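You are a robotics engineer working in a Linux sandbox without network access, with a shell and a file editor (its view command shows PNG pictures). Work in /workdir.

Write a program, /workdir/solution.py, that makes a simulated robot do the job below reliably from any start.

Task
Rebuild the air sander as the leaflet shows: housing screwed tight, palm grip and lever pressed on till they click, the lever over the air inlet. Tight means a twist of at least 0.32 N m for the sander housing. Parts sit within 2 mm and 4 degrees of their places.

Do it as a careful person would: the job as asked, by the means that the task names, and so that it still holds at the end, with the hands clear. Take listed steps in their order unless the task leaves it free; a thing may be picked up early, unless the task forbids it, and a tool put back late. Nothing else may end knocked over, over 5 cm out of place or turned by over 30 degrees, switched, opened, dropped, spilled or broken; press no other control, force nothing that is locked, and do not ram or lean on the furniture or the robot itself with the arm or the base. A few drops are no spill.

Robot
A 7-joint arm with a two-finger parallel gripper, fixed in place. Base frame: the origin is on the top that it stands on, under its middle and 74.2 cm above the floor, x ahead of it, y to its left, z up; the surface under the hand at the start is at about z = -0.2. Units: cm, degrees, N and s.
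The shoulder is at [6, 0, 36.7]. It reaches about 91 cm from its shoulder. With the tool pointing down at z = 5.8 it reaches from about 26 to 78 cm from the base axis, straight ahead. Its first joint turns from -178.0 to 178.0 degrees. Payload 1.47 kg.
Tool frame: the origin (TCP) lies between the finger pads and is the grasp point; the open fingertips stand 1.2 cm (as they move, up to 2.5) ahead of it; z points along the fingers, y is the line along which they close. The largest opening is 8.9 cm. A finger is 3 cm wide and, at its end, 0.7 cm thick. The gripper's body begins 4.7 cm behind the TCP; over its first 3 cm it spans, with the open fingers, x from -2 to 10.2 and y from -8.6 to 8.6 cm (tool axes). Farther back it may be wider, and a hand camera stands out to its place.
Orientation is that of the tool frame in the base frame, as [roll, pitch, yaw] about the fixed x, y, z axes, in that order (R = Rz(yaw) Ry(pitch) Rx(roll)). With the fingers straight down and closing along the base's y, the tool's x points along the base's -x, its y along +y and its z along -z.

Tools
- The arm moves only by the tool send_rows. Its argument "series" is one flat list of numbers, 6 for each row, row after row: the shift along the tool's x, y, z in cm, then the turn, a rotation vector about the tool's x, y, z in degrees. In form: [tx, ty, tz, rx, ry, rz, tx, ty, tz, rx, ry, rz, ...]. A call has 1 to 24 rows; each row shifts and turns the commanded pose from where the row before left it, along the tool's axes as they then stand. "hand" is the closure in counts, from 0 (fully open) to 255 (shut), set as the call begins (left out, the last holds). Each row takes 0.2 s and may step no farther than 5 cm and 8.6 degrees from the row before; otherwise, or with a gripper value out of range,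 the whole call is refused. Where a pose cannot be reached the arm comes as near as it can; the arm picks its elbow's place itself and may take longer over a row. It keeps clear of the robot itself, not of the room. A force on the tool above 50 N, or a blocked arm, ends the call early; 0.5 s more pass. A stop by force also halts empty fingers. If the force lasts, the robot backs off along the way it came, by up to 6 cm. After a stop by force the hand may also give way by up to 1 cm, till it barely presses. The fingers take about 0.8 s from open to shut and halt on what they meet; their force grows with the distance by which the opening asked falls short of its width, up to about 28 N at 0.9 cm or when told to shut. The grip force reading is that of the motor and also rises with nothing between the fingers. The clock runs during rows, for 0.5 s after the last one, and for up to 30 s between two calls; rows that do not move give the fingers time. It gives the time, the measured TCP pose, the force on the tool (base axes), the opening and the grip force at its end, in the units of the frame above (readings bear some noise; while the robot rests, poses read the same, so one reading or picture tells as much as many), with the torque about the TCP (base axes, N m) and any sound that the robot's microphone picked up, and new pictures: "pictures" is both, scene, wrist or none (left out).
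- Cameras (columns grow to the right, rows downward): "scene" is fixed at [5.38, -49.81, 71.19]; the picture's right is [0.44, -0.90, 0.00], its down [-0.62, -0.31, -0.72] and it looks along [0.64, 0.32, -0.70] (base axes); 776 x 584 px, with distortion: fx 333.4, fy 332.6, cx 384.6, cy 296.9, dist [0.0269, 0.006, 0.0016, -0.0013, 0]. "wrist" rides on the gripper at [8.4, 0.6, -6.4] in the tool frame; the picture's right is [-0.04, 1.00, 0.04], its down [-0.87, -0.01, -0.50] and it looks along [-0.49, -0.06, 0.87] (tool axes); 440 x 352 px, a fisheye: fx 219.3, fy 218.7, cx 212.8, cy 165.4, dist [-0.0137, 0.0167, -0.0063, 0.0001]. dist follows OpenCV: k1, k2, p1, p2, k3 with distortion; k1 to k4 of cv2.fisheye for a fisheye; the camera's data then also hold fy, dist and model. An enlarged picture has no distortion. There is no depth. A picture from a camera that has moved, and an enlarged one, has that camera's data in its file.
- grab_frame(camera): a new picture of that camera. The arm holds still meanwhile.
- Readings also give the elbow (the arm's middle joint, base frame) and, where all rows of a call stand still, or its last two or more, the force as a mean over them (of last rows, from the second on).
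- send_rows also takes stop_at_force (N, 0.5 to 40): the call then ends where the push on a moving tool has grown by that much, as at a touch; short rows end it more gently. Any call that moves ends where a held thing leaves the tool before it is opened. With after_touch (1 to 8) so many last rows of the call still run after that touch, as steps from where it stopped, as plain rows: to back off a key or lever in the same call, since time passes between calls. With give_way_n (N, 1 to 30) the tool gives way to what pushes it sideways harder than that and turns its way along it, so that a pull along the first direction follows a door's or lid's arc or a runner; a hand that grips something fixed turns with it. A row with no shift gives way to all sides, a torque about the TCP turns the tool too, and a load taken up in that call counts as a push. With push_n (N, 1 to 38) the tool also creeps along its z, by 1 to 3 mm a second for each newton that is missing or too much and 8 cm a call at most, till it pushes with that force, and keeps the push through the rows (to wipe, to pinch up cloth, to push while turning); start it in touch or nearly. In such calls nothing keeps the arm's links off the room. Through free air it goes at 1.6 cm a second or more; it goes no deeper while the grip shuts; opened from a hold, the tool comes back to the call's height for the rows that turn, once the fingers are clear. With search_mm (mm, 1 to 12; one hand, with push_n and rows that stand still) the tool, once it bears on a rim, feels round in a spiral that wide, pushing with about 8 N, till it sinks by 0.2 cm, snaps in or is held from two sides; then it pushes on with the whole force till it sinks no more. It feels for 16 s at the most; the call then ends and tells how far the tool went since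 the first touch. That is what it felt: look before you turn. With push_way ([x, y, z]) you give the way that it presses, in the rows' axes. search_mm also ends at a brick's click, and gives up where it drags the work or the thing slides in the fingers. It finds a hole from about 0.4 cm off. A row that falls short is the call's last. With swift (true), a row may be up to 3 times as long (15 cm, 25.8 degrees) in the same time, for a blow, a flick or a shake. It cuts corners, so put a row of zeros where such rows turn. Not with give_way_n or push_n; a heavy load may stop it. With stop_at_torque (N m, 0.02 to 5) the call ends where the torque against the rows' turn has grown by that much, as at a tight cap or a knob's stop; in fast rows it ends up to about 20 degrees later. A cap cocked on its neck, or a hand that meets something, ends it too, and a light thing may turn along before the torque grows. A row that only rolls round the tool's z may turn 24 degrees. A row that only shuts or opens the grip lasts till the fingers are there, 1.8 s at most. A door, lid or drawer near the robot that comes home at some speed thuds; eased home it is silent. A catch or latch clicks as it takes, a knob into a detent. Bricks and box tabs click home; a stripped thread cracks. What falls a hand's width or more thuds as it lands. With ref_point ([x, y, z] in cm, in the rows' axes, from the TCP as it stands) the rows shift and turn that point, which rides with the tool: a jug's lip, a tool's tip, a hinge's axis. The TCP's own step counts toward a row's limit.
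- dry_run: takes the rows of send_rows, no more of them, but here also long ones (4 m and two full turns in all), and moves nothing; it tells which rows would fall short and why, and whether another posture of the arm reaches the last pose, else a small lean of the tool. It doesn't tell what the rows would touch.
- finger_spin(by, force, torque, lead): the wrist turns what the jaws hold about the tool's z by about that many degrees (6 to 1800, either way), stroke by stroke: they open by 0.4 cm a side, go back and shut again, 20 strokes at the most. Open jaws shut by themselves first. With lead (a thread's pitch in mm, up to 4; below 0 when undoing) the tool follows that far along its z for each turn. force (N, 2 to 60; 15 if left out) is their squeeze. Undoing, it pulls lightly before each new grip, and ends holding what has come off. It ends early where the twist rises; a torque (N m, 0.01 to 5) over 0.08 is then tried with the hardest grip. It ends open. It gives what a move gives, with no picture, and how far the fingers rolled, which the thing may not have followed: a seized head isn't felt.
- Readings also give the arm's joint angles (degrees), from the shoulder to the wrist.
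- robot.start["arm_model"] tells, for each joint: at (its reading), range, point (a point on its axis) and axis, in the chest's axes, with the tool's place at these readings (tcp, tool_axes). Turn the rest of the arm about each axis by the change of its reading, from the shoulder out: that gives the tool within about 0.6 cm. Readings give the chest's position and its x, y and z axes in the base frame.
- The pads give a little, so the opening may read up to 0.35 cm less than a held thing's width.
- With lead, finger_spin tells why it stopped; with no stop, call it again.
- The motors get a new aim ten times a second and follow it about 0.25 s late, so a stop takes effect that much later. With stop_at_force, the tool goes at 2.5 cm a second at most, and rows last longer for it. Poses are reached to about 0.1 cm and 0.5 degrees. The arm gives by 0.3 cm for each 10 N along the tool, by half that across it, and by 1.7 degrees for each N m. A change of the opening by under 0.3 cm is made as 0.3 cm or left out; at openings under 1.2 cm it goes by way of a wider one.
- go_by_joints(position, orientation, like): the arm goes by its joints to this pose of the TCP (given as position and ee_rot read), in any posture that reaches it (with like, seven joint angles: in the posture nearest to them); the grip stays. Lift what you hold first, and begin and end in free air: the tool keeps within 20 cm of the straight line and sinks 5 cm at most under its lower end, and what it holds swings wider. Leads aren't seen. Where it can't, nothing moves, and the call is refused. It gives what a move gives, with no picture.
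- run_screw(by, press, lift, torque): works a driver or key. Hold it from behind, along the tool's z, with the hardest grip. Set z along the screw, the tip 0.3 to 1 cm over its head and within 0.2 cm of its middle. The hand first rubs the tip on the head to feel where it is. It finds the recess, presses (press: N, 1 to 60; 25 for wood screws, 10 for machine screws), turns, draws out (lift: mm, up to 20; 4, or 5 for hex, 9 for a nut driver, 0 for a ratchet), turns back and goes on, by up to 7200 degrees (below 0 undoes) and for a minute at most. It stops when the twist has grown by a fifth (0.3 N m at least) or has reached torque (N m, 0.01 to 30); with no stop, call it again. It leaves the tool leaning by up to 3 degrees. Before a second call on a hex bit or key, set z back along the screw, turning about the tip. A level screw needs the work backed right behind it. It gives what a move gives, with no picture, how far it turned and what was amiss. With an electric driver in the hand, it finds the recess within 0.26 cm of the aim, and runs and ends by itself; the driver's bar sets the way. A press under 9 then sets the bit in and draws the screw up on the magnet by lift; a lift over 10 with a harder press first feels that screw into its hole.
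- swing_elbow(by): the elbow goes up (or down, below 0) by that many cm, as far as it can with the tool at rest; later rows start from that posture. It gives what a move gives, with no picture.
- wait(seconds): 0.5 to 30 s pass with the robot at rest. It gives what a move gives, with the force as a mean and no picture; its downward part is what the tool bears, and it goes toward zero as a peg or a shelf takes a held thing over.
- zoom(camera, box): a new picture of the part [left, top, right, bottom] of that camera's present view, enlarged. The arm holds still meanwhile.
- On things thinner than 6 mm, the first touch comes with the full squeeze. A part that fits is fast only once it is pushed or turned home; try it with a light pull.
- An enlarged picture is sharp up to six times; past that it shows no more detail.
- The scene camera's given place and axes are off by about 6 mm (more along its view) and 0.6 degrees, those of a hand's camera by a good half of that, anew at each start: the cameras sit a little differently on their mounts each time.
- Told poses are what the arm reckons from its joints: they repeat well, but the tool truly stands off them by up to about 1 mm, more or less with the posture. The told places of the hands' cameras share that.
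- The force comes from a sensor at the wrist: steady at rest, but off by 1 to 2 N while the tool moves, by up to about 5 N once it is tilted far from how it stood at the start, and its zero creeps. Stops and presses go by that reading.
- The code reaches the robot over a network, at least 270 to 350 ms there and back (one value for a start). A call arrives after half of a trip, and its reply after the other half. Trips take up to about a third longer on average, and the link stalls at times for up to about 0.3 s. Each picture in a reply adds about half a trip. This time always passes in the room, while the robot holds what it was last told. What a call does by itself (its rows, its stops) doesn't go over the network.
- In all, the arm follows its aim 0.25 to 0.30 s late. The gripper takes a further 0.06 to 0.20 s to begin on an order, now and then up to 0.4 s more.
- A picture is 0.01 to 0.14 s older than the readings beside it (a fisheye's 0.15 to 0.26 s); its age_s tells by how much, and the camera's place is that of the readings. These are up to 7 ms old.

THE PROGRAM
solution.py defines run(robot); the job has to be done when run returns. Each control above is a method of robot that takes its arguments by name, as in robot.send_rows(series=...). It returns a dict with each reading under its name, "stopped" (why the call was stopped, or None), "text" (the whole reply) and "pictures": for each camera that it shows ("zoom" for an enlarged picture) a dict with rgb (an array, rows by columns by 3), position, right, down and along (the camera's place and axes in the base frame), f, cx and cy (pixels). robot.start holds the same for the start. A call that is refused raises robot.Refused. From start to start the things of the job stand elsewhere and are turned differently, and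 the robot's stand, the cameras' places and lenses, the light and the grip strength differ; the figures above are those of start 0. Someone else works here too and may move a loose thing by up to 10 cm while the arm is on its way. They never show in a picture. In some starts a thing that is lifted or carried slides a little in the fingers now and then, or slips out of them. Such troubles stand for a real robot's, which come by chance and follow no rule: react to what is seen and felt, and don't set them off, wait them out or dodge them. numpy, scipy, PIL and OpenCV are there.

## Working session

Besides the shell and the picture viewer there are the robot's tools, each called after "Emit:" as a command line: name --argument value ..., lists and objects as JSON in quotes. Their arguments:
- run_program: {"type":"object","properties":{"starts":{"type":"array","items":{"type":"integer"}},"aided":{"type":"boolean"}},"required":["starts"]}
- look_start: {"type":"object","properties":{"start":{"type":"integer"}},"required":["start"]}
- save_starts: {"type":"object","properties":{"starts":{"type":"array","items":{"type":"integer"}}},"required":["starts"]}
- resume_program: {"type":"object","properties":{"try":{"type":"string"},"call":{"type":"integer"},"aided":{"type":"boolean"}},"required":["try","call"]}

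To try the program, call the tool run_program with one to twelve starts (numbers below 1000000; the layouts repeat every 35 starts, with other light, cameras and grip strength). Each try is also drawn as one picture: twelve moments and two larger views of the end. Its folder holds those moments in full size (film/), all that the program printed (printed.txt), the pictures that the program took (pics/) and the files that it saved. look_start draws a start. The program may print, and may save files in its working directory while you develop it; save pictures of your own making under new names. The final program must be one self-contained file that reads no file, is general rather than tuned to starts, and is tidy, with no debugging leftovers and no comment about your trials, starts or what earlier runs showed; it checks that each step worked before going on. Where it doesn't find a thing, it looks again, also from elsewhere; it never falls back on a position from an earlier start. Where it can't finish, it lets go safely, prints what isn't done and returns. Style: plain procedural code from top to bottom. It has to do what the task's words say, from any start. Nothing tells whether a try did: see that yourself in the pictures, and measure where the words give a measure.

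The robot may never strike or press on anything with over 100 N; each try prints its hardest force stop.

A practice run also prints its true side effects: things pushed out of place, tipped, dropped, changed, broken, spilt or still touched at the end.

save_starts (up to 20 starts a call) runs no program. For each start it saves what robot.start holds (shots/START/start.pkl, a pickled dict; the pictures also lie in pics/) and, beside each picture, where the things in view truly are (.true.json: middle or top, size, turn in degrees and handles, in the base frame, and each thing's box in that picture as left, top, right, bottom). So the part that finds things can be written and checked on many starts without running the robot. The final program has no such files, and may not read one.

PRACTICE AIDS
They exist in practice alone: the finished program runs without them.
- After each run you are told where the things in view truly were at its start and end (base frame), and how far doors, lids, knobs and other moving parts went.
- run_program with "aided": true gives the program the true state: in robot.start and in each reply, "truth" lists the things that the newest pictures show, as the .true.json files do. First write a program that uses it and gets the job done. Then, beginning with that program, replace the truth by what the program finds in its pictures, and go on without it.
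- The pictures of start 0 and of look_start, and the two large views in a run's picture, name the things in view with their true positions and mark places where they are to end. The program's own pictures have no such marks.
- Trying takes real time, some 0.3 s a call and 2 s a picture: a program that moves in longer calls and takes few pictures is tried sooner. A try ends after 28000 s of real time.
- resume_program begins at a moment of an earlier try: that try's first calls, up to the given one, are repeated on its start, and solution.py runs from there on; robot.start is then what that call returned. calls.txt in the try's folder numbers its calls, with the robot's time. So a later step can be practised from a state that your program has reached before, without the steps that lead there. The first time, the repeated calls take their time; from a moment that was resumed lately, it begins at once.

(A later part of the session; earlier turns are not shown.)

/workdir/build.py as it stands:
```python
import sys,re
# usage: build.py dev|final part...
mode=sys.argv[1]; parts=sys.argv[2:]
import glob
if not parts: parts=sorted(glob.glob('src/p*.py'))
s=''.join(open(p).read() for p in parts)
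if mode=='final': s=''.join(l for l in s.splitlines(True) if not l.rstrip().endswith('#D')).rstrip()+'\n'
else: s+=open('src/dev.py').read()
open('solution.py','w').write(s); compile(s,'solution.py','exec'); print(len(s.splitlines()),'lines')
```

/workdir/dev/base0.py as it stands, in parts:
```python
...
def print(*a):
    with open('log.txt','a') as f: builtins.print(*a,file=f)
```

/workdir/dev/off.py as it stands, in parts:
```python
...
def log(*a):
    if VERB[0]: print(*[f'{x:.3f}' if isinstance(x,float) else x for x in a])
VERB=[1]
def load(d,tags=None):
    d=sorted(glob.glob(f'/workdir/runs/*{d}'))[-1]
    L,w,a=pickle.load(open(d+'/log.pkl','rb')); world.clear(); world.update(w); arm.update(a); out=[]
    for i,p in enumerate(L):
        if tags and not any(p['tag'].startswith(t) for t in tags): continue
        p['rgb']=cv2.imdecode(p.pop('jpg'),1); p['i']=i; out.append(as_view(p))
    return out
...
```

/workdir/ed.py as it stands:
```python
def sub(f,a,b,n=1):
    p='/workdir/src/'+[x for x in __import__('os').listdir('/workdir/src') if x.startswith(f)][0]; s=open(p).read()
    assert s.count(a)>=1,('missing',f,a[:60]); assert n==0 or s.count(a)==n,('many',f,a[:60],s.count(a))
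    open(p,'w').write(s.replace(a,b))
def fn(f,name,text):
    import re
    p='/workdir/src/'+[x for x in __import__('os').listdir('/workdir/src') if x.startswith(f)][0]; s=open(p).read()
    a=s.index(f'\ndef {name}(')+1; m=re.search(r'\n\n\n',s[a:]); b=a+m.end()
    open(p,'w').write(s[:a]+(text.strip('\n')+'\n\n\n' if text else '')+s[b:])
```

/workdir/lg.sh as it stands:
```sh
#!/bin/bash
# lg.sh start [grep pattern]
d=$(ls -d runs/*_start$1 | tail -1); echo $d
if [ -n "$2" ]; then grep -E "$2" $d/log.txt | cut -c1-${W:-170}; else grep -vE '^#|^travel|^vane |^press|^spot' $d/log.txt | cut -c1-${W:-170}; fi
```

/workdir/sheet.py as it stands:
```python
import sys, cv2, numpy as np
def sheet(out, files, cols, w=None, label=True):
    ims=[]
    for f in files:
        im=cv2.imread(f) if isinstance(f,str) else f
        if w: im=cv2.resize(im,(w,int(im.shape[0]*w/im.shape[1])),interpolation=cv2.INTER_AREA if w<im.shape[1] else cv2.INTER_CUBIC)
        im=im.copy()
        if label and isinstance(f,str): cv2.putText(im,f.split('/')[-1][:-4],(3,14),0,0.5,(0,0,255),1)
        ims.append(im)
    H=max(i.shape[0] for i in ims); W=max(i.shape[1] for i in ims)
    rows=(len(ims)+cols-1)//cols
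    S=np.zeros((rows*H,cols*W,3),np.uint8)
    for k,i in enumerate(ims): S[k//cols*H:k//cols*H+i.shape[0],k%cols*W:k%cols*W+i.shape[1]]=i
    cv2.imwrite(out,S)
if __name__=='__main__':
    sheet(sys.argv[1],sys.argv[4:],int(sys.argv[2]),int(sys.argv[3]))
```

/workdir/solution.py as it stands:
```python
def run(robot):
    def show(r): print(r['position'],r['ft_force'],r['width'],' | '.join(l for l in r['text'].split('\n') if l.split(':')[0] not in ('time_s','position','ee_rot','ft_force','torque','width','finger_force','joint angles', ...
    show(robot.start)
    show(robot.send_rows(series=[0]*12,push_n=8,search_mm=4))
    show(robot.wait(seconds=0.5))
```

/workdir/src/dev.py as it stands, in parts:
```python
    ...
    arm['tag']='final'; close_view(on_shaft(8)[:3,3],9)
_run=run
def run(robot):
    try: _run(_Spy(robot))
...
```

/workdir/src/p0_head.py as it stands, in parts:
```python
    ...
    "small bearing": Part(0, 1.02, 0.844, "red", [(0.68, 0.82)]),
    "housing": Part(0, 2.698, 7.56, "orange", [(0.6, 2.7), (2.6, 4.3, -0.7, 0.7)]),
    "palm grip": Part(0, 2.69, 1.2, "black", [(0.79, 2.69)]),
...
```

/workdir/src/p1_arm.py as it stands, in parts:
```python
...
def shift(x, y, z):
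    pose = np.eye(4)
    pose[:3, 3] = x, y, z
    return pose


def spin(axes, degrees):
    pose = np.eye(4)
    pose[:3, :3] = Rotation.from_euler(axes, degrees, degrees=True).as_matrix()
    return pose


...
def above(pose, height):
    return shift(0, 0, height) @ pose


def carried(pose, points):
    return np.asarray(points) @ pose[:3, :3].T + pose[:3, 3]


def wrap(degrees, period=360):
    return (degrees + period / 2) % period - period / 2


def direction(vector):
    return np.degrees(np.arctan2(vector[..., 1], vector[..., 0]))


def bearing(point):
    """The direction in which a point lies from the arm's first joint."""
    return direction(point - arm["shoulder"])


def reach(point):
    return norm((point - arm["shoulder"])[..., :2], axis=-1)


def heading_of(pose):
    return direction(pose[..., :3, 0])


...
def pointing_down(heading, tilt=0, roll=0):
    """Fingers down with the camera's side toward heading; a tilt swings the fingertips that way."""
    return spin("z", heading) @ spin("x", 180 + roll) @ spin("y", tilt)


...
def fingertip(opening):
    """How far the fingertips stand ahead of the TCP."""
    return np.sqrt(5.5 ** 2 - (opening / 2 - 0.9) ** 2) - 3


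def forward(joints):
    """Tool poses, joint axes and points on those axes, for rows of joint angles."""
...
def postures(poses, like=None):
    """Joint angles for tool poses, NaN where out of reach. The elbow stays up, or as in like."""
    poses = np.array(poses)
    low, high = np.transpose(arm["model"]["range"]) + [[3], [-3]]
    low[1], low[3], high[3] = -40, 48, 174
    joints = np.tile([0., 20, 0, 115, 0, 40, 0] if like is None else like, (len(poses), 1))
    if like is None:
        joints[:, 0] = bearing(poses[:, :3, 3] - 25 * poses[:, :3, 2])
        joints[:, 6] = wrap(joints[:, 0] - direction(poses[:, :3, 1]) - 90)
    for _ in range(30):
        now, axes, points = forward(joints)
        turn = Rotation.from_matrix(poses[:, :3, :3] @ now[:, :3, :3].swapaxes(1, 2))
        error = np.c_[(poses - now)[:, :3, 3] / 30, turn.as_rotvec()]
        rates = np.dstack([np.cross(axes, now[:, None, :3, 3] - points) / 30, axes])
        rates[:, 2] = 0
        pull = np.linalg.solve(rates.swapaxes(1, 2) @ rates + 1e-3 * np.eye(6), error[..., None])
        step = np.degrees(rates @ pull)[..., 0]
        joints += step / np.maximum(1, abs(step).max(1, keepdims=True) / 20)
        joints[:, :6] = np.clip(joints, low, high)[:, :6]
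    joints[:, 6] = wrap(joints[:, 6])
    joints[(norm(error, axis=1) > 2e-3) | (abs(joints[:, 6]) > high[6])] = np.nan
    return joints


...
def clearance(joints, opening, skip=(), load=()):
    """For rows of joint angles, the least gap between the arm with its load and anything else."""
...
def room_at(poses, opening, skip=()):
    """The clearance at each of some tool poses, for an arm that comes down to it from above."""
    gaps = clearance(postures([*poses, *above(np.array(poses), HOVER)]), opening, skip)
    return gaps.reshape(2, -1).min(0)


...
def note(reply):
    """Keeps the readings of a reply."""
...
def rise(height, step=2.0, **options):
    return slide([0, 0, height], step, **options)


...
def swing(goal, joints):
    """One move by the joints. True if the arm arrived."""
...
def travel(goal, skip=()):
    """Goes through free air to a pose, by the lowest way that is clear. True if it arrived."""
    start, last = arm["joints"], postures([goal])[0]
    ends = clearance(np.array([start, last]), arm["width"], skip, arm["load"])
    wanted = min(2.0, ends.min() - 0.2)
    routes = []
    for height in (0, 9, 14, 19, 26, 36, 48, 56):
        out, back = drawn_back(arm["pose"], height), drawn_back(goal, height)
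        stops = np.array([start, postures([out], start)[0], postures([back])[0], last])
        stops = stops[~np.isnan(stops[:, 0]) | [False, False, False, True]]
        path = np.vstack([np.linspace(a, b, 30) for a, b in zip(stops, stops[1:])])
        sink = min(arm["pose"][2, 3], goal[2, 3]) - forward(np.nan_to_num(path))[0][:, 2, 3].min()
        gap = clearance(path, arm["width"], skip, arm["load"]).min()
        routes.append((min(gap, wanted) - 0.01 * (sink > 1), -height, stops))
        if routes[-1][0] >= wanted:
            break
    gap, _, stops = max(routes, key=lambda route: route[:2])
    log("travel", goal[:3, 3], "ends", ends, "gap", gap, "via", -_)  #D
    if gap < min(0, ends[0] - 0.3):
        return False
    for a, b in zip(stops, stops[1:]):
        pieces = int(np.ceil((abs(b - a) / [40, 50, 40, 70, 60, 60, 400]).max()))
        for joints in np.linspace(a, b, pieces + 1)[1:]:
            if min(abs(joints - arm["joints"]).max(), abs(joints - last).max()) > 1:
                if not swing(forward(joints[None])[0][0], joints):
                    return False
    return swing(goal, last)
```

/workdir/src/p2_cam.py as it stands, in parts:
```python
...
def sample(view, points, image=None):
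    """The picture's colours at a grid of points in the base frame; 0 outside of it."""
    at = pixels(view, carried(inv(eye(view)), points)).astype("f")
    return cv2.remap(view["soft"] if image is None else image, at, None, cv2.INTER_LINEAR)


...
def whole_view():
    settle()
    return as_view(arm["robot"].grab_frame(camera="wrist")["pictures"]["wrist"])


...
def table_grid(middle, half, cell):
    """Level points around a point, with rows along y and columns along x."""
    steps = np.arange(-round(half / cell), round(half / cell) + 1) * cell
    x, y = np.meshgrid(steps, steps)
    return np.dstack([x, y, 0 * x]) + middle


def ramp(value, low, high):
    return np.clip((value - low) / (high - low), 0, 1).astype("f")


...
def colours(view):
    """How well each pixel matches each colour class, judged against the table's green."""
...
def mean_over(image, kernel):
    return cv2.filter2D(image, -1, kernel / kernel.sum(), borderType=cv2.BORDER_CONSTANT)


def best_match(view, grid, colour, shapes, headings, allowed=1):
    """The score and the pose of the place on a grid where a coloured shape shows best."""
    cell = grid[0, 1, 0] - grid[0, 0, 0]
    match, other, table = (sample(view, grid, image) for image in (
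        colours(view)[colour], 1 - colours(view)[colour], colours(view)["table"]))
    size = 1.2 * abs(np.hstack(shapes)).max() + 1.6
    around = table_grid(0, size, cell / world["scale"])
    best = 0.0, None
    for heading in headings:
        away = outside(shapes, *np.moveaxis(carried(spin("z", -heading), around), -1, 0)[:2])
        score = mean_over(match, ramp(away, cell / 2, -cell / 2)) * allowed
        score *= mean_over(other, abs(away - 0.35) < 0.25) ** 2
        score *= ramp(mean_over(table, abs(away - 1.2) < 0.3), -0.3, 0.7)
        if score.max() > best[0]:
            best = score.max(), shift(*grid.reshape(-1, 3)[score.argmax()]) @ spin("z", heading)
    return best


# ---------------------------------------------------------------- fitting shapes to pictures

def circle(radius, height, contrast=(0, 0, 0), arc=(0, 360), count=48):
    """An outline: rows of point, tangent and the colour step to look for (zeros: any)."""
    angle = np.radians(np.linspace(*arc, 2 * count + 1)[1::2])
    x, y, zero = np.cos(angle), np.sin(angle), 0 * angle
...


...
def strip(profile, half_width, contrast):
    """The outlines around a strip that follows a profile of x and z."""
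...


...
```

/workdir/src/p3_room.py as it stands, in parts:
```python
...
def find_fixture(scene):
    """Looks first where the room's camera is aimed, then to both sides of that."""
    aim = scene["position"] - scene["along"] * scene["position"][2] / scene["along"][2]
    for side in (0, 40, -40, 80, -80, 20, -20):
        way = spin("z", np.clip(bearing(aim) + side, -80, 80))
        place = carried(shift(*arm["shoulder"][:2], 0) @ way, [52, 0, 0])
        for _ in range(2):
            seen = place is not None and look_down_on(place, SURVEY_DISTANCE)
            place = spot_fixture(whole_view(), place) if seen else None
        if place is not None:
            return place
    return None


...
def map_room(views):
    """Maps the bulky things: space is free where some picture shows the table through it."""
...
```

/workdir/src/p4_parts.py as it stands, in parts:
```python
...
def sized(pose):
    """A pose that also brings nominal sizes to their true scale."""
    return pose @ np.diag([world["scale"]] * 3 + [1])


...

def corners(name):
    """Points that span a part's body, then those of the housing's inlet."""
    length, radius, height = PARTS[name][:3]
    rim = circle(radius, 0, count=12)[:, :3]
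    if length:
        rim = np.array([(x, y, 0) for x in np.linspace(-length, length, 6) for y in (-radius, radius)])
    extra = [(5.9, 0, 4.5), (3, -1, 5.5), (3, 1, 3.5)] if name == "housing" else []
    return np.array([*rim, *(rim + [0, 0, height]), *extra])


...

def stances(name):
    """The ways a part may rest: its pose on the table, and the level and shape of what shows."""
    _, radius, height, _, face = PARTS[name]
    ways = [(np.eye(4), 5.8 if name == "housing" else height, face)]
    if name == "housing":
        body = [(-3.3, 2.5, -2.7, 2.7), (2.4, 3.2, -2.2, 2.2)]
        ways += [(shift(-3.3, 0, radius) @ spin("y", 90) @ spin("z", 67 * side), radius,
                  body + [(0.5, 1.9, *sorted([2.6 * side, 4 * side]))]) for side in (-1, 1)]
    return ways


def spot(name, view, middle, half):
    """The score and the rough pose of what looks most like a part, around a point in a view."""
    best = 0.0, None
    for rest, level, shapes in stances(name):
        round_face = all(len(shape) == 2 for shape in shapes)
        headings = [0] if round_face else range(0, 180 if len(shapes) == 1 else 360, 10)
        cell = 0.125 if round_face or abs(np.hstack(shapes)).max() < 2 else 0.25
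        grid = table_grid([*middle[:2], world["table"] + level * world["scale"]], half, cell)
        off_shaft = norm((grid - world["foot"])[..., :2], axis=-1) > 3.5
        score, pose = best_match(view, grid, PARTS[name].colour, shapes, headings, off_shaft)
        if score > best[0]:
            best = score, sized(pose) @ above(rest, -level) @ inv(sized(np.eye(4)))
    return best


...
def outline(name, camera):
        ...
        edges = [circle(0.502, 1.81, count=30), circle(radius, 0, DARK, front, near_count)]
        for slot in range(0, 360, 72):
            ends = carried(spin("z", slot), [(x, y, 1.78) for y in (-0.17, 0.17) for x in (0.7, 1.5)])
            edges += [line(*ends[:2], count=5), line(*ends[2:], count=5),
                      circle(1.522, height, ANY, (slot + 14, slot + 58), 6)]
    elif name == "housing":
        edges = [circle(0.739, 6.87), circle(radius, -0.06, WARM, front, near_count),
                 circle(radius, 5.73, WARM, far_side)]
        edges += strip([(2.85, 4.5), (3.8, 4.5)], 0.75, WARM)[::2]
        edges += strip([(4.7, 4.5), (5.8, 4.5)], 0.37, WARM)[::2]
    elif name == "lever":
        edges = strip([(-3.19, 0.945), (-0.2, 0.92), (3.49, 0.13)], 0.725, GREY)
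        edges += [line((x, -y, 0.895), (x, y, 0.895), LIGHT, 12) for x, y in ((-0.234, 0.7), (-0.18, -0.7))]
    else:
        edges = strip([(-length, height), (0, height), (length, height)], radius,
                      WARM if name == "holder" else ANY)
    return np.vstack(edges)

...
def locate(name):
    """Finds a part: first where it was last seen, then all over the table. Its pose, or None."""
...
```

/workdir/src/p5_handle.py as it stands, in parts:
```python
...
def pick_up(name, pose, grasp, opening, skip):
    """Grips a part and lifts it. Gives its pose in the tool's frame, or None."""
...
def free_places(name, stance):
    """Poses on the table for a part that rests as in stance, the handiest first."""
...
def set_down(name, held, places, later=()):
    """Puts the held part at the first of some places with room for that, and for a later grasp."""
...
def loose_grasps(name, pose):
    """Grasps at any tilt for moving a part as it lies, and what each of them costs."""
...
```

View /workdir/v/a.png

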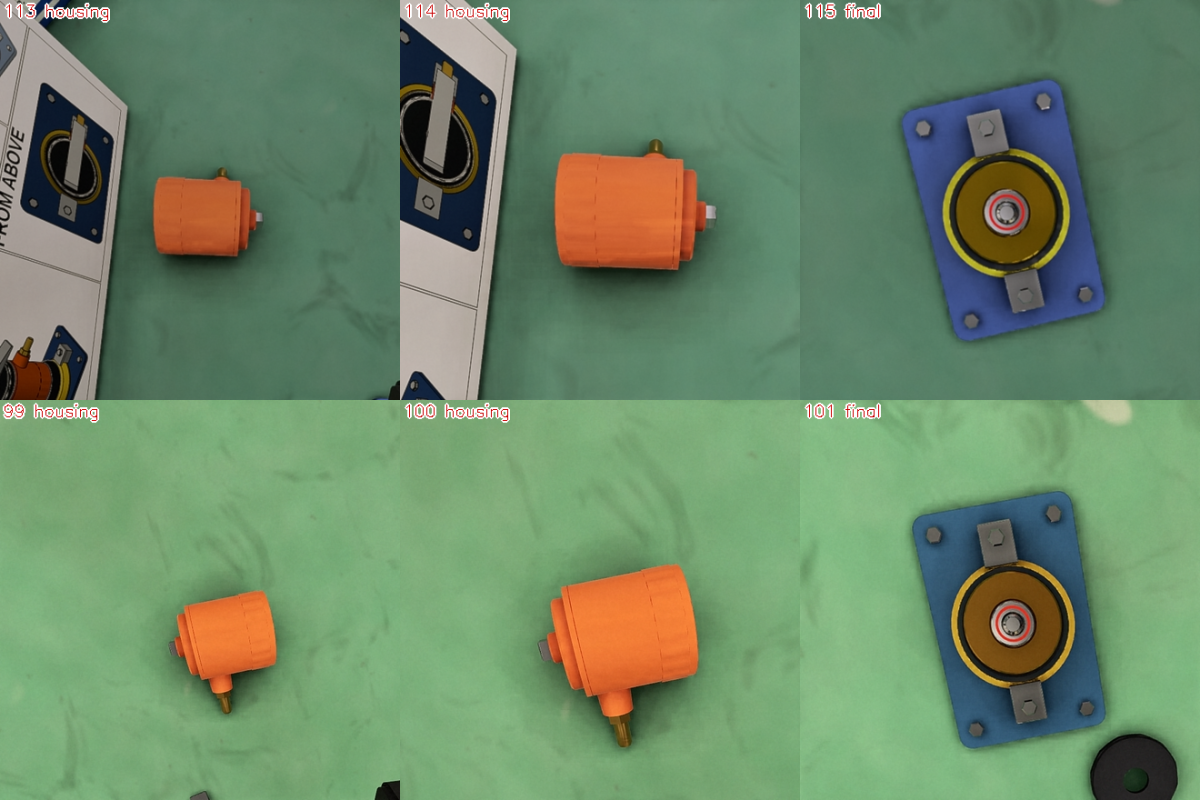

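```bash
cd /workdir && python3 - <<'E'
from ed import *
sub('p4','''strip([(2.85, 4.5), (3.8, 4.5)], 0.75, WARM)''','''strip([(2.85, 4.4), (3.8, 4.4)], 0.865, WARM)''')
sub('p4','''strip([(4.7, 4.5), (5.8, 4.5)], 0.37, WARM)''','''strip([(4.7, 4.4), (5.8, 4.4)], 0.4, WARM)''')
E
cat >> dev/off.py <<'E'
def loadw(d):
    L=load(d); W=[v for v in L if v.get('model')=='fisheye' and v['tag'].startswith('finding')]
    arm['lens']=W[0]; map_room(W[-7:]); return L
E
cat > dev/t26.py <<'E'
exec(open('dev/off.py').read())
for s in (210,214):
    L=loadw(f'027_start{s}'); P=world['parts']['housing']; print(P[:3,3],direction(P[:3,2]),bearing(P[:3,3]),reach(P[:3,3]))
    g,c=loose_grasps('housing',P); gaps=room_at(g,8.3,['housing']); print((gaps>-90).sum(),np.sort(gaps)[-5:])
    m=carried(sized(P),[0,0,3.25])
    for back in (90,-90):
      h=direction(P[:3,2])+back
      G=[shift(*m)@pointing_down(h,t)@shift(0,0,-1.1-fingertip(7)) for t in range(0,80,10)]
      print(h,room_at(G,8.88,['housing']).round(1))
E
python3 dev/t26.py; ls dev shots | head -80 | tr '\n' ' '
```

```text
[80.284  2.706  2.636] 180.0 2.0856528121226074 74.35318433823024
263 [-0.91  -0.816 -0.749 -0.65  -0.65 ]
270.0 [-99. -99. -99. -99. -99. -99. -99. -99.]
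90.0 [-99. -99. -99. -99. -99. -99. -99. -99.]
[80.356 42.76   2.743] 130.0 29.90560414873411 85.76568355340761
0 [-99. -99. -99. -99. -99.]
220.0 [-99. -99. -99. -99. -99. -99. -99. -99.]
40.0 [-99. -99. -99. -99. -99. -99. -99. -99.]
dev: base0.py cal.py cal11.npy cal46.npy layouts.py off.py scales.npy show.py stat.py sum.py t1.py t10.py t11.py t12.py t13.py t14.py t15.py t16.py t17.py t2.py t20.py t21.py t22.py t23.py t24.py t25.py t26.py t3.py t4.py t5.py t6.py t7.py t8.py t9.py vis0.py x_common.py  shots: 0 1 10 11 12 13 14 15 16 17 18 19 2 20 21 22 23 24 25 26 27 28 29 3 30 31 32 33 34 35 4 46 5 6 7 70035 8 81 9 
```

```bash
cd /workdir && cat > dev/t27.py <<'E'
import json,glob,numpy as np
for s in range(35):
    T={}
    for f in glob.glob(f'shots/{s}/pics/*.true.json'):
        J=json.load(open(f)); J=J if isinstance(J,list) else J.get('things',J)
        for t in J: T[t['name']]=t
    t=T.get('sander housing'); l=T.get('leaflet')
    if t:
        c=np.array(t['centre']); b=np.degrees(np.arctan2(c[1],c[0]-6))
        print(f"{s}:r{np.hypot(c[0]-6,c[1]):.0f} b{b:.0f} y{(t['yaw']-b+180)%360-180:.0f}",end=' | ')
E
python3 dev/t27.py; python3 - <<'E'
exec(open('dev/off.py').read())
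L=load('027_start214',['housing'])
print([t for t in L[-1]['truth'] if 'hous' in t['name']]); print(arm['model'])
for q4 in (20,25,30,40,48,60):
    p,_,pts=forward(np.array([[0,60,0,q4,0,q6,0] for q6 in range(-40,41,10)],float)); print(q4,norm(p[:,:3,3]-pts[:,1],axis=1).round(1))
E
```

```text
0:r72 b1 y-6 | 1:r60 b-42 y-0 | 2:r35 b-33 y-14 | 3:r61 b23 y-167 | 4:r84 b32 y-173 | 5:r59 b51 y-121 | 6:r68 b45 y6 | 7:r73 b59 y104 | 8:r52 b35 y-107 | 9:r62 b3 y-127 | 10:r73 b31 y-101 | 11:r69 b55 y5 | 12:r43 b16 y-96 | 13:r70 b69 y130 | 14:r43 b34 y-176 | 15:r63 b57 y72 | 16:r43 b37 y45 | 17:r18 b38 y-165 | 18:r76 b55 y-13 | 19:r64 b45 y18 | 20:r58 b52 y-142 | 21:r54 b10 y-82 | 22:r78 b62 y-154 | 23:r59 b5 y113 | 24:r51 b46 y-49 | 25:r77 b10 y-44 | 26:r15 b5 y-61 | 27:r48 b46 y137 | 28:r67 b38 y35 | 29:r55 b64 y-59 | 30:r35 b-98 y-110 | 31:r16 b14 y165 | 32:r42 b57 y179 | 33:r75 b39 y-125 | 34:r40 b-59 y-22 | [{'name': 'sander housing', 'centre': [76.6, 44.9, 2.0], 'size': [9.1, 5.7, 8.0], 'yaw': -141.0, 'tilt': 90, 'foot_top_z': [-2.4, 6.4]}]
{'at': [77.51, -34.9, -71.16, 132.9, -36.7, 64.96, -152.44], 'range': [[-175.0, 175.0], [-116.0, 118.0], [-175.0, 175.0], [-3.0, 181.0], [-175.0, 175.0], [-95.0, 178.0], [-175.0, 175.0]], 'point': [[6.0, 0.0, 0.0], [6.0, 0.0, 0.0], [2.38, -16.37, 24.03], [7.53, -16.08, 25.0], [39.51, -4.6, 16.15], [39.51, -4.6, 16.15], [46.25, -1.07, 6.45]], 'axis': [[0.0, 0.0, 1.0], [-0.9763, 0.2162, 0.0], [-0.1237, -0.5586, 0.8201], [-0.1474, 0.8277, 0.5415], [0.8031, 0.4197, -0.4229], [-0.4632, 0.8862, 0.0], [0.0002, 0.0001, -1.0]], 'slides': [False, False, False, False, False, False, False], 'tcp': [46.25, -1.07, -8.53], 'tool_axes': [[-1.0, -0.0006, -0.0002], [-0.0006, 1.0, 0.0001], [0.0002, 0.0001, -1.0]]}
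20 [84.9 87.1 88.8 90.  90.6 90.6 90.1 89.  87.4]
25 [85.5 87.6 89.2 90.2 90.7 90.6 89.9 88.7 87. ]
30 [85.9 87.9 89.3 90.2 90.6 90.4 89.6 88.3 86.4]
40 [86.3 88.  89.2 89.9 90.  89.5 88.5 86.9 84.8]
48 [86.2 87.7 88.7 89.1 89.  88.3 87.1 85.4 83.1]
60 [85.3 86.5 87.2 87.3 86.9 86.  84.4 82.4 79.9]
```

```bash
cd /workdir && python3 - <<'E'
from ed import *
fn('p2','outside','''
def outside(shapes, pose, points, sight):
    """How far level points lie outside of some posed shapes, as they show along a line of sight.

    A shape is a ring (inner, outer), a box (left, right, near, far) or the corners of a solid.
    """
    ways = carried(spin("z", heading_of(pose) + 7.5), circle(1, 0, count=24)[:, :3]).T
    away, gaps = norm(points, axis=-1), []
    for shape in shapes:
        if len(shape) == 2:
            gaps.append(np.maximum(shape[0] - away, away - shape[1]))
            continue
        solid = carried(pose, shape if len(shape) > 4 else [(x, y, 0) for x in shape[:2] for y in shape[2:]])
        shadow = solid - solid[:, 2:] * sight / sight[2]
        gaps.append((points @ ways - (shadow @ ways).max(0)).max(-1))
    return np.min(gaps, 0)
''')
fn('p2','best_match','''
def best_match(view, grid, colour, shapes, headings, allowed=1):
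    """The score and the pose of the place on a grid where a coloured shape shows best."""
    cell, sight = grid[0, 1, 0] - grid[0, 0, 0], grid.mean((0, 1)) - eye(view)[:3, 3]
    match, other, table = (sample(view, grid, image) for image in (
        colours(view)[colour], 1 - colours(view)[colour], colours(view)["table"]))
    around = table_grid(0, 1.2 * max(np.abs(shape).max() for shape in shapes) + 1.6, cell / world["scale"])

    def matched(heading):
        away = outside(shapes, spin("z", heading), around, sight)
        score = mean_over(match, ramp(away, cell / 2, -cell / 2)) * allowed
        score *= mean_over(other, abs(away - 0.35) < 0.25) ** 2
        score *= ramp(mean_over(table, abs(away - 1.2) < 0.3), -0.3, 0.7)
        return score.max(), heading, score.argmax()

    best = max(map(matched, headings))
    if len(headings) > 1:
        best = max(map(matched, best[1] + np.arange(-4.5, 5, 1.5)))
    return best[0], shift(*grid.reshape(-1, 3)[best[2]]) @ spin("z", best[1])
''')
fn('p4','stances','''
def stances(name):
    """The ways a part may rest: its pose on the table, and the level and shape of what shows."""
    _, radius, height, _, face = PARTS[name]
    if name != "housing":
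        return [(np.eye(4), height, face)]
    inlet = carried(shift(0, 0, 4.4) @ spin("y", 90), drum(0.865, 2.5, 3.9))
    rests = [shift(-3.3, 0, radius) @ spin("y", 90) @ spin("z", roll) for roll in (-67, 67)]
    return [(rest, radius, [carried(above(rest, -radius), solid)
                            for solid in (drum(radius, 0, 5.75), drum(2.2, 5, 6.5), drum(0.74, 6, 6.9), inlet)])
            for rest in (np.eye(4), *rests)]
''')
sub('p4','''def corners(name):''','''def drum(radius, bottom, top):
    """The corners of an upright cylinder."""
    return np.vstack([circle(radius, height, count=12)[:, :3] for height in (bottom, top)])


def corners(name):''')
sub('p0','''"orange", [(0.6, 2.7), (2.6, 4.3, -0.7, 0.7)]),''','''"orange", None),''')
E
cat > dev/t28.py <<'E'
exec(open('dev/off.py').read())
import re,os,time
for d in sorted(glob.glob('runs/02[67]_*')):
    T=open(d+'/log.txt').read(); ids=[int(x) for x in re.findall(r'pic (\d+) zoom housing\nspot',T)][:2]
    L=load(os.path.basename(d))
    for i in ids:
        t=[t for t in L[i]['truth'] if 'hous' in t['name']][0]; o=[]
        for v,half in ((L[i],14),(L[i+1],9)):
            t0=time.time(); s,P=spot('housing',v,np.array(t['centre']),half)
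            o+=['%.2f'%s,(carried(sized(P),[1.62,0,3.78])-t['centre']).round(1),'%.0f'%wrap(heading_of(P)-t['yaw']),'%.1fs'%(time.time()-t0)]
        print(d[-3:],t['tilt'],*o)
E
python3 dev/t28.py
```

```text
177 90 0.86 [-0.   0.   0.1] 2 0.6s 0.89 [-0.   0.   0.1] 2 0.5s
177 0 0.74 [ 0.6  1.4 -1.8] 64 0.6s 0.74 [ 0.6  1.4 -1.8] 64 0.5s
210 90 0.81 [0.2 0.4 0.2] -1 0.6s 0.81 [0.2 0.4 0.2] -1 0.5s
211 90 0.74 [0.1 0.3 0.2] -1 0.6s 0.77 [0.1 0.3 0.2] -1 0.5s
211 0 0.73 [-0.7 -2.4 -1.7] -117 0.6s 0.72 [-2.7 -0.8 -1.7] 120 0.4s
213 90 0.76 [ 0.2 -0.3  0.1] -1 0.6s 0.76 [ 0.2 -0.3  0.1] -1 0.4s
213 0 0.74 [-1.9 -1.9 -1.8] 125 0.6s 0.74 [-1.9 -1.9 -1.8] 125 0.5s
214 90 0.81 [ 0.2 -0.1  0.1] 1 0.6s 0.81 [ 0.2 -0.1  0.1] -0 0.5s
216 90 0.85 [-0.1  0.1  0.1] -3 0.6s 0.86 [-0.1  0.1  0.1] -3 0.5s
216 0 0.73 [ 1.1 -2.4 -1.8] -120 0.6s 0.74 [ 1.1 -2.4 -1.8] -120 0.5s
217 90 0.82 [-0.1 -0.1  0.1] 0 0.6s 0.82 [-0.1 -0.1  0.1] 0 0.4s
217 90 0.76 [ 0.1 -0.1  0.1] -1 0.6s 0.78 [ 0.1 -0.1  0.1] -1 0.4s
219 90 0.87 [ 0.  -0.3  0.1] 1 0.6s 0.87 [ 0.  -0.3  0.1] 1 0.5s
219 90 0.85 [ 0.  -0.   0.1] -1 0.6s 0.85 [ 0.  -0.   0.1] -1 0.4s
220 90 0.80 [0.1 0.  0.1] 0 0.6s 0.83 [0.1 0.  0.1] 0 0.5s
220 0 0.74 [-2.6 -1.1 -1.8] -122 0.6s 0.73 [-2.6 -1.1 -1.8] -122 0.5s
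```

```bash
cd /workdir && python3 - <<'E'
from ed import *
sub('p2','''shadow = solid - solid[:, 2:] * sight / sight[2]''','''shadow = camera + (solid - camera) * camera[2] / (camera[2] - solid[:, 2:])''')
sub('p2','''def outside(shapes, pose, points, sight):
    """How far level points lie outside of some posed shapes, as they show along a line of sight.''','''def outside(shapes, pose, points, camera):
    """How far level points lie outside of some posed shapes, as they show from a camera's place.''')
sub('p2','''    cell, sight = grid[0, 1, 0] - grid[0, 0, 0], grid.mean((0, 1)) - eye(view)[:3, 3]
''','''    cell = grid[0, 1, 0] - grid[0, 0, 0]
    camera = (eye(view)[:3, 3] - grid.mean((0, 1))) / world["scale"]
''')
sub('p2','around, sight)','around, camera)')
E
python3 dev/t28.py | awk '$2==0 || NR<5'
```

```text
177 90 0.91 [0.2 0.  0.1] 0 0.6s 0.93 [-0.1 -0.   0.1] -2 0.4s
177 0 0.87 [-0.1  0.2  0. ] 1 0.6s 0.90 [-0.1  0.2  0. ] -1 0.5s
210 90 0.96 [-0.   0.1  0.2] 0 0.6s 0.97 [-0.   0.1  0.2] 0 0.4s
211 90 0.89 [0.1 0.1 0.2] 2 0.6s 0.91 [-0.2  0.   0.2] -1 0.4s
211 0 0.79 [-0.3 -0.3  0.1] -0 0.6s 0.81 [-0.3 -0.3  0.1] -0 0.4s
213 0 0.93 [-0.1 -0.1  0. ] 0 0.6s 0.94 [-0.1 -0.2  0. ] -1 0.5s
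216 0 0.93 [ 0.  -0.3  0. ] -1 0.6s 0.94 [-0.  -0.3  0. ] 0 0.5s
220 0 0.87 [-0.2  0.   0.1] 0 0.6s 0.88 [-0.2  0.   0.1] 0 0.5s
```

```bash
cd /workdir && cat > dev/refs.py <<'E'
import sys,glob,re,numpy as np
seen=set()
for f in sorted(glob.glob(f'/workdir/runs/{sys.argv[1]}_*/log.txt')):
    last='start'
    for l in open(f):
        m=re.match(r'#\d+ \S+ go_b (\[.*?\]).* w \S+ (\[.*?\])',l)
        if m: last=str(np.round(eval(m[1])).astype(int))+m[2]
        m=re.match(r'(#\d+) REFUSED \S+ (\{.*\}) (.*)',l)
        if m:
            k=eval(m[2]); key=(f,tuple(np.round(np.array(k.get('position',[0]))/4)))
            if key in seen: continue
            seen.add(key); print(f.split('/')[-2][-3:],m[1],re.sub(' +',' ',last+' -> '+''.join(str(np.round(v).astype(int)) for v in k.values())),m[3][:int(sys.argv[2])] if m[3][:40] not in seen else '"'); seen.add(m[3][:40])
E
python3 dev/refs.py 027 600; grep -m3 -n "" runs/027_start213/log.txt | cut -c1-200; python3 - <<'E'
exec(open('dev/off.py').read())
L=load('027_start213',['zz']); print(arm['model']['at'],arm['model']['tcp'])
E
```

```text
213 #2 start -> [39 5 44][-174 5 -120][-39 -43 32 129 25 82 105] it found no way there; nothing moved
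213 #3 start -> [40 6 45][-175 8 -106][-42 -41 32 127 29 85 89] "
213 #7 start -> [38 6 45][-177 2 -138][-40 -43 35 127 23 87 125] "
213 #8 start -> [41 0 44][-171 4 -114][-42 -40 29 130 22 78 93] "
217 #308 [ 0 51 39][ 94 -6 3 119 0 49 0] -> [-23 34 37][180 -18 130][131 -19 0 135 0 46 1] "
217 #309 [ 0 51 39][ 94 -6 3 119 0 49 0] -> [-20 38 37][180 -18 175][118 -10 0 124 18 57 -66] "
217 #310 [ 0 51 39][ 94 -6 3 119 0 49 0] -> [-16 44 38][-180 -15 91][118 -7 1 121 -9 53 33] "
217 #312 [-14 37 39][110 -22 5 132 11 57 -36] -> [-21 19 37][ 180 -18 -163][134 -38 0 146 18 64 -70] "
217 #313 [-14 37 39][110 -22 5 132 11 57 -36] -> [-23 23 38][178 -11 128][141 -29 2 139 -4 60 17] "
219 #558 [70 3 8][ 8 44 1 104 -110 31 140] -> [64 2 7][180 40 136][ 8 40 0 111 -88 31 -48] "
219 #559 [70 3 8][ 8 44 1 104 -110 31 140] -> [64 2 7][180 40 158][ 2 38 0 113 -121 17 -39] "
1:===== finding the fixture
2:#1 1.2 send [37.55, -2.33, 42.0] F [0.0, -0.4, 0.0] Tz -0.010 w 8.880  
3:travel [28.476 39.72  36.618] ends [10.797  5.095] gap 2.000 via 0
[-72.2, -54.27, 46.42, 134.58, 36.0, 89.39, 138.93] [37.55, -2.34, 1.25]
```

```bash
cd /workdir && grep -E "^#55[78] " runs/027_start219/log.txt | cut -c1-420; cat > dev/res.py <<'E'
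# res.py TRY bodyfile [nodev]: builds a solution.py for resume_program, with the world of that try
import sys,glob,base64,zlib,pickle,subprocess
exec(open('dev/off.py').read())
VERB[0]=0
L=loadw(sys.argv[1]); lens={k:v for k,v in arm['lens'].items() if k in('model','dist','f','fy','cx','cy','told')}; lens['rgb']=np.zeros((352,440,3),'u1')
w=dict(world); w['room']=np.minimum(w['room'],15).astype('f2'); w['floor']=w['floor'][66,66]
blob=base64.b64encode(zlib.compress(pickle.dumps((w,{k:arm[k] for k in('model','chest','shoulder','camera')},lens)),9)).decode()
subprocess.run(['python3','build.py','dev']); s=open('solution.py').read()
body=open(sys.argv[2]).read()
s=s.replace('_run=run\n',f'''def _run(robot):
    import base64,zlib
    w,a,lens=_pk.loads(zlib.decompress(base64.b64decode("{blob}")))
    world.update(w); world['room']=w['room'].astype('f'); world['floor']=table_grid(w['floor'],66,ROOM_CELL); arm.update(a,lens=lens,robot=robot,heard='',load=[],tag='res')
    note(robot.start); arm['aim']=arm['pose']
'''+''.join('    '+l for l in body.splitlines(True)))
open('solution.py','w').write(s); compile(s,'s','exec'); print(len(s))
E
cat > /tmp/b.py <<'E'
q0=arm['joints']; q1=np.array([8,40,0,111,-88,31,-48.]); P=forward(q1[None])[0][0]
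log(clearance(np.linspace(q0,q1,10),arm['width'],['housing']))
for h in (0,2,4,7,10,14):
    G=above(P,h)
    ok=swing(G,postures([G],q1)[0]); print(h,ok)
    if ok: break
    rise({0:2,2:2,4:3,7:3,10:4,14:1}[h])
E
python3 dev/res.py 027_start219 /tmp/b.py
```

```text
#557 904.3 send [69.51, 3.32, 8.4] F [0.4, 3.0, -1.8] Tz -0.330 w 5.480  
#558 REFUSED go_by_joints {'position': [64.21969986207624, 2.263726978490956, 7.4259496267167036], 'orientation': [179.7, 40.199999999999996, 135.5], 'like': [8.221617995264115, 39.84969300839983, 0.0, 111.37415712624917, -87.61510249482913, 30.715678809605425, -47.811449337619706]} it found no way there; nothing moved
1474 lines
3267145
```

Emit:
resume_program --try "027_start219" --call 557

```text
start 219: the program ran to its end; ended at 914 s after 12 calls; force stops 0; side effects: sander housing is still touched; picture: runs/029_start219/film.png
truly, at the start (base frame, cm): large bearing middle [34.5, -13.8, 0.2], turned 117.0 degrees; lower end plate middle [44.0, 13.2, 0.5], turned -13.0 degrees; slotted rotor middle [40.5, -22.6, 0.7], turned -47.0 degrees; motor cylinder middle [51.9, -21.4, 0.7], turned 73.0 degrees; upper end plate middle [28.1, -5.8, 0.4], turned 117.0 degrees; small bearing middle [79.0, -12.6, 0.2], turned -72.0 degrees; sander housing middle [68.0, 2.8, 1.8], turned -124.0 degrees; palm grip middle [35.8, -6.5, 0.4], turned -107.0 degrees; throttle lever middle [68.0, -9.3, 0.3], turned 37.0 degrees
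truly, at the end (base frame, cm): lower end plate middle [50.2, -4.7, 4.7], turned -37.0 degrees; motor cylinder middle [50.2, -4.7, 6.1], turned 93.0 degrees; upper end plate middle [50.2, -4.7, 7.4], turned 138.0 degrees; small bearing middle [50.2, -4.7, 8.0], turned -65.0 degrees; sander housing middle [67.9, 2.5, 21.3], turned -121.0 degrees; palm grip middle [35.8, -6.5, 0.4], turned -107.0 degrees; throttle lever middle [68.0, -9.3, 0.3], turned 37.0 degrees; leaflet middle [55.2, 27.5, 13.2], turned -9.0 degrees; vane holder middle [35.1, 10.4, 0.3], turned -49.0 degrees
0 False
2 False
4 False
7 False
10 False
14 False
```

```bash
cd /workdir && sed -i "s/w\['room'\]=np.minimum(w\['room'\],15).astype('f2')/w['room']=(np.minimum(w['room'],15)*4).round().astype('i1'); w.pop('views',0)/; s/world\['room'\]=w\['room'\].astype('f')/world['room']=w['room']\/4./" dev/res.py && cat > /tmp/b.py <<'E'
q0=arm['joints'].copy(); q1=np.array([8,40,0,111,-88,31,-48.]); P0=arm['pose']
def t(q,tag):
    ok=swing(forward(q[None])[0][0],q); print(tag,q.round(),ok,arm['joints'].round())
    return ok
q=q1.copy(); q[6]=140; t(q,'same q7')
for a in (-48,0,50,90):
    q[6]=a
    if t(q,'roll'): break
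for a in (50,20,-10,-30,-48,-70,-100):
    q[6]=a; t(q,'roll')
E
python3 dev/res.py 027_start219 /tmp/b.py
```

```text
1474 lines
122323
```

Emit:
resume_program --try "027_start219" --call 557

```text
start 219: the program ran to its end; ended at 922 s after 10 calls; force stops 0; side effects: sander housing is still touched; picture: runs/030_start219/film.png
truly, at the start (base frame, cm): large bearing middle [34.5, -13.8, 0.2], turned 117.0 degrees; lower end plate middle [44.0, 13.2, 0.5], turned -13.0 degrees; slotted rotor middle [40.5, -22.6, 0.7], turned -47.0 degrees; motor cylinder middle [51.9, -21.4, 0.7], turned 73.0 degrees; upper end plate middle [28.1, -5.8, 0.4], turned 117.0 degrees; small bearing middle [79.0, -12.6, 0.2], turned -72.0 degrees; sander housing middle [68.0, 2.8, 1.8], turned -124.0 degrees; palm grip middle [35.8, -6.5, 0.4], turned -107.0 degrees; throttle lever middle [68.0, -9.3, 0.3], turned 37.0 degrees
truly, at the end (base frame, cm): lower end plate middle [50.2, -4.7, 4.7], turned -37.0 degrees; motor cylinder middle [50.2, -4.7, 6.1], turned 93.0 degrees; upper end plate middle [50.2, -4.7, 7.4], turned 138.0 degrees; small bearing middle [50.2, -4.7, 8.0], turned -65.0 degrees; sander housing middle [66.7, 3.5, 7.2], turned 62.0 degrees; palm grip middle [35.8, -6.5, 0.4], turned -107.0 degrees; throttle lever middle [68.0, -9.3, 0.3], turned 37.0 degrees; leaflet middle [55.2, 27.5, 13.2], turned -9.0 degrees; vane holder middle [35.1, 10.4, 0.3], turned -49.0 degrees
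same q7 [  8.  40.   0. 111. -88.  31. 140.] True [  9.  40.  -1. 111. -88.  31. 140.]
roll [  8.  40.   0. 111. -88.  31. -48.] False [  9.  40.  -1. 111. -88.  31. 140.]
roll [  8.  40.   0. 111. -88.  31.   0.] True [  9.  40.  -1. 111. -87.  30.  -1.]
roll [  8.  40.   0. 111. -88.  31.  50.] True [  9.  40.  -1. 111. -88.  31.  50.]
roll [  8.  40.   0. 111. -88.  31.  20.] True [  9.  40.  -1. 111. -87.  31.  20.]
roll [  8.  40.   0. 111. -88.  31. -10.] True [  8.  40.  -1. 111. -88.  31.  -9.]
roll [  8.  40.   0. 111. -88.  31. -30.] True [  8.  40.  -0. 111. -87.  31. -30.]
roll [  8.  40.   0. 111. -88.  31. -48.] True [  8.  40.  -0. 111. -88.  31. -48.]
roll [  8.  40.   0. 111. -88.  31. -70.] True [  8.  40.  -0. 111. -88.  31. -70.]
roll [   8.   40.    0.  111.  -88.   31. -100.] True [   8.   40.    0.  111.  -87.   31. -100.]
```

```bash
cd /workdir && python3 - <<'E'
from ed import *
fn('p1','swing','''
def swing(goal, joints, splits=2):
    """A move by the joints, in halves if the robot finds no way in one go. True if it arrived."""
    angles = Rotation.from_matrix(goal[:3, :3]).as_euler("xyz", degrees=True)
    try:
        reply = arm["robot"].go_by_joints(position=goal[:3, 3].tolist(), orientation=angles.tolist(),
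                                          like=joints.tolist())
    except arm["robot"].Refused:
        halfway = (arm["joints"] + joints) / 2
        return (splits > 0 and swing(forward(halfway[None])[0][0], halfway, splits - 1)
                and swing(goal, joints, splits - 1))
    arm["aim"] = goal
    return not note(reply)["stopped"]
''')
sub('p1','[40, 50, 40, 70, 60, 60, 400]','[40, 50, 40, 70, 60, 60, 140]')
sub('p1','-40, 48, 174','-40, 38, 174')
E
cat > /tmp/b.py <<'E'
P=locate('housing'); m=carried(sized(P),[0,0,3.25]); w=6.5*world['scale']
G=[shift(*m)@pointing_down(direction(P[:3,2])+b+a,t)@shift(0,0,-1.2-fingertip(w)) for b in (90,-90) for a in (0,5,-5,10,-10) for t in range(0,80,5)]
gaps=room_at(G,8.88,['housing']); print(gaps.reshape(10,-1).round(0)[5:]); g=G[np.argmax(gaps>0)]; print(postures([g]))
h=pick_up('housing',P,g,8.88,['housing']); print(h,arm['width'],arm['joints'],arm['force'])
whole_view()
set_down('housing',h,free_places('housing',P))
E
python3 dev/res.py 027_start214 /tmp/b.py
```

```text
1476 lines
115080
```

Emit:
resume_program --try "027_start214" --call 531 --aided true

```text
start 214: the program ran to its end; ended at 920 s after 20 calls; force stops 0; side effects: none; picture: runs/031_start214/film.png
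truly, at the start (base frame, cm): large bearing middle [65.3, 52.7, 0.3], turned 65.0 degrees; lower end plate middle [23.4, 30.8, 0.6], turned -16.0 degrees; slotted rotor middle [43.4, 40.7, 0.8], turned -148.0 degrees; motor cylinder middle [48.1, 46.7, 0.8], turned -12.0 degrees; rotor vane middle [24.0, 15.4, 1.2], turned -34.0 degrees; rotor vane middle [25.5, 18.0, 1.2], turned 150.0 degrees; rotor vane middle [26.9, 20.5, 1.2], turned -32.0 degrees; rotor vane middle [28.4, 23.1, 1.2], turned 154.0 degrees; rotor vane middle [29.9, 25.6, 1.2], turned 157.0 degrees; upper end plate middle [36.4, 30.9, 0.5], turned -38.0 degrees; small bearing middle [53.9, 25.3, 0.3], turned 72.0 degrees; sander housing middle [76.6, 44.9, 2.0], turned -141.0 degrees; palm grip middle [44.0, 20.7, 0.5], turned 175.0 degrees; throttle lever middle [62.7, 39.0, 0.4], turned 49.0 degrees; vane holder middle [26.9, 20.5, 0.4], turned 60.0 degrees
truly, at the end (base frame, cm): lower end plate middle [47.9, 32.4, 5.0], turned -35.0 degrees; motor cylinder middle [47.8, 32.4, 6.4], turned -17.0 degrees; upper end plate middle [47.9, 32.4, 7.7], turned -150.0 degrees; small bearing middle [47.8, 32.4, 8.4], turned 112.0 degrees; sander housing middle [61.3, 23.1, 2.0], turned -164.0 degrees; palm grip middle [44.0, 20.7, 0.5], turned 175.0 degrees; throttle lever middle [62.7, 39.0, 0.4], turned 49.0 degrees; vane holder middle [29.9, 20.4, 0.4], turned 127.0 degrees
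[[-99. -99. -99. -99. -99. -99. -99. -99.   7.   5.   4. -99. -99. -99.   3. -99.]
 [-99. -99. -99. -99. -99. -99. -99. -99. -99.   6.   6. -99. -99. -99.   4.  -5.]
 [-99. -99. -99. -99. -99. -99. -99. -99.   7.   4. -99.   1.  -0.  -1. -99. -99.]
 [-99. -99. -99. -99. -99. -99. -99. -99. -99.   7.   6.   6.   5.   4.   3.  -5.]
 [-99. -99. -99. -99. -99. -99. -99. -99.   7.   5.   5. -99.  -3.  -4. -99. -99.]]
[[ 32.171  86.633   0.     39.192  15.972  14.897 -20.313]]
[[-0.956  0.294 -0.001 -0.013]
 [ 0.    -0.004 -1.     3.427]
 [-0.294 -0.956  0.004  3.066]
 [ 0.     0.     0.     1.   ]] 6.76 [ 31.3  77.2   1.7  49.5  13.7  14.  -19.6] [-0.3 -0.1 -0.5]
```

```bash
cd /workdir && W=170 ./lg.sh 214 . | tail -22; ls runs/031_start214/film
```

```text
spot housing 0.969
#4 pic 1 zoom res
travel [76.708 44.158  9.612] ends [8.5   2.329] gap 2.000 via 0
#5 892.2 go_b [76.74, 44.15, 9.54] F [-0.5, -0.1, 0.9] Tz -0.010 w 8.880 [ 31  77   2  49  14  14 -20] 
#6 893.6 wait [76.74, 44.18, 9.62] F [-0.5, -0.2, 0.6] Tz 0.000 w 8.880  
#7 pic 2 zoom res
again housing 0.808
#8 895.3 send [76.73, 44.11, 8.76] F [-0.4, -0.2, 0.7] Tz 0.000 w 8.880 {'hand': 0} 
#9 898.2 send [76.73, 44.17, 5.13] F [0.0, -0.1, 0.7] Tz 0.010 w 8.880 {'stop_at_force': 4} 
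#10 900.5 send [76.72, 44.17, 5.11] F [-0.1, -0.2, 0.5] Tz -0.010 w 6.760 {'hand': 255} 
#11 902.0 send [76.69, 44.16, 6.3] F [-0.4, 0.1, -0.5] Tz -0.030 w 6.760  
#12 903.7 send [76.65, 44.19, 9.5] F [-0.3, -0.1, -0.5] Tz 0.010 w 6.760  
#13 905.1 wait [76.67, 44.2, 9.55] F [-0.2, -0.1, -0.4] Tz 0.000 w 6.760  
#14 pic 3 grab_frame res
travel [61.035 22.316  9.61 ] ends [8.01  6.229] gap 2.000 via 14
#15 907.5 go_b [74.41, 42.78, 13.87] F [-0.2, 0.1, -0.6] Tz -0.010 w 6.760 [ 30  63   3  69  15   9 -21] 
#16 909.8 go_b [61.0, 22.29, 13.99] F [-0.3, 0.1, -0.3] Tz -0.010 w 6.760 [ 27  33   0 130  16 -23  -7] 
#17 911.1 go_b [61.08, 22.33, 9.63] F [-0.3, -0.1, -0.5] Tz 0.010 w 6.760 [ 25  41   1 127  15 -28  -6] 
#18 916.0 send [61.11, 22.33, 5.12] F [-0.3, -0.3, 0.6] Tz 0.020 w 6.760 {'stop_at_force': 3} stopped in row 20: TOUCH
#19 918.1 send [61.04, 22.4, 5.11] F [-0.3, -0.2, 0.6] Tz 0.010 w 8.000 {'hand': 26} 
#20 920.1 send [58.3, 21.48, 10.81] F [-0.1, -0.3, 0.1] Tz 0.030 w 8.000  
cpu 2.657
00_0s.png
01_35s.png
02_73s.png
03_118s.png
04_166s.png
05_233s.png
06_289s.png
07_400s.png
08_551s.png
09_683s.png
10_799s.png
11_920s.png
```

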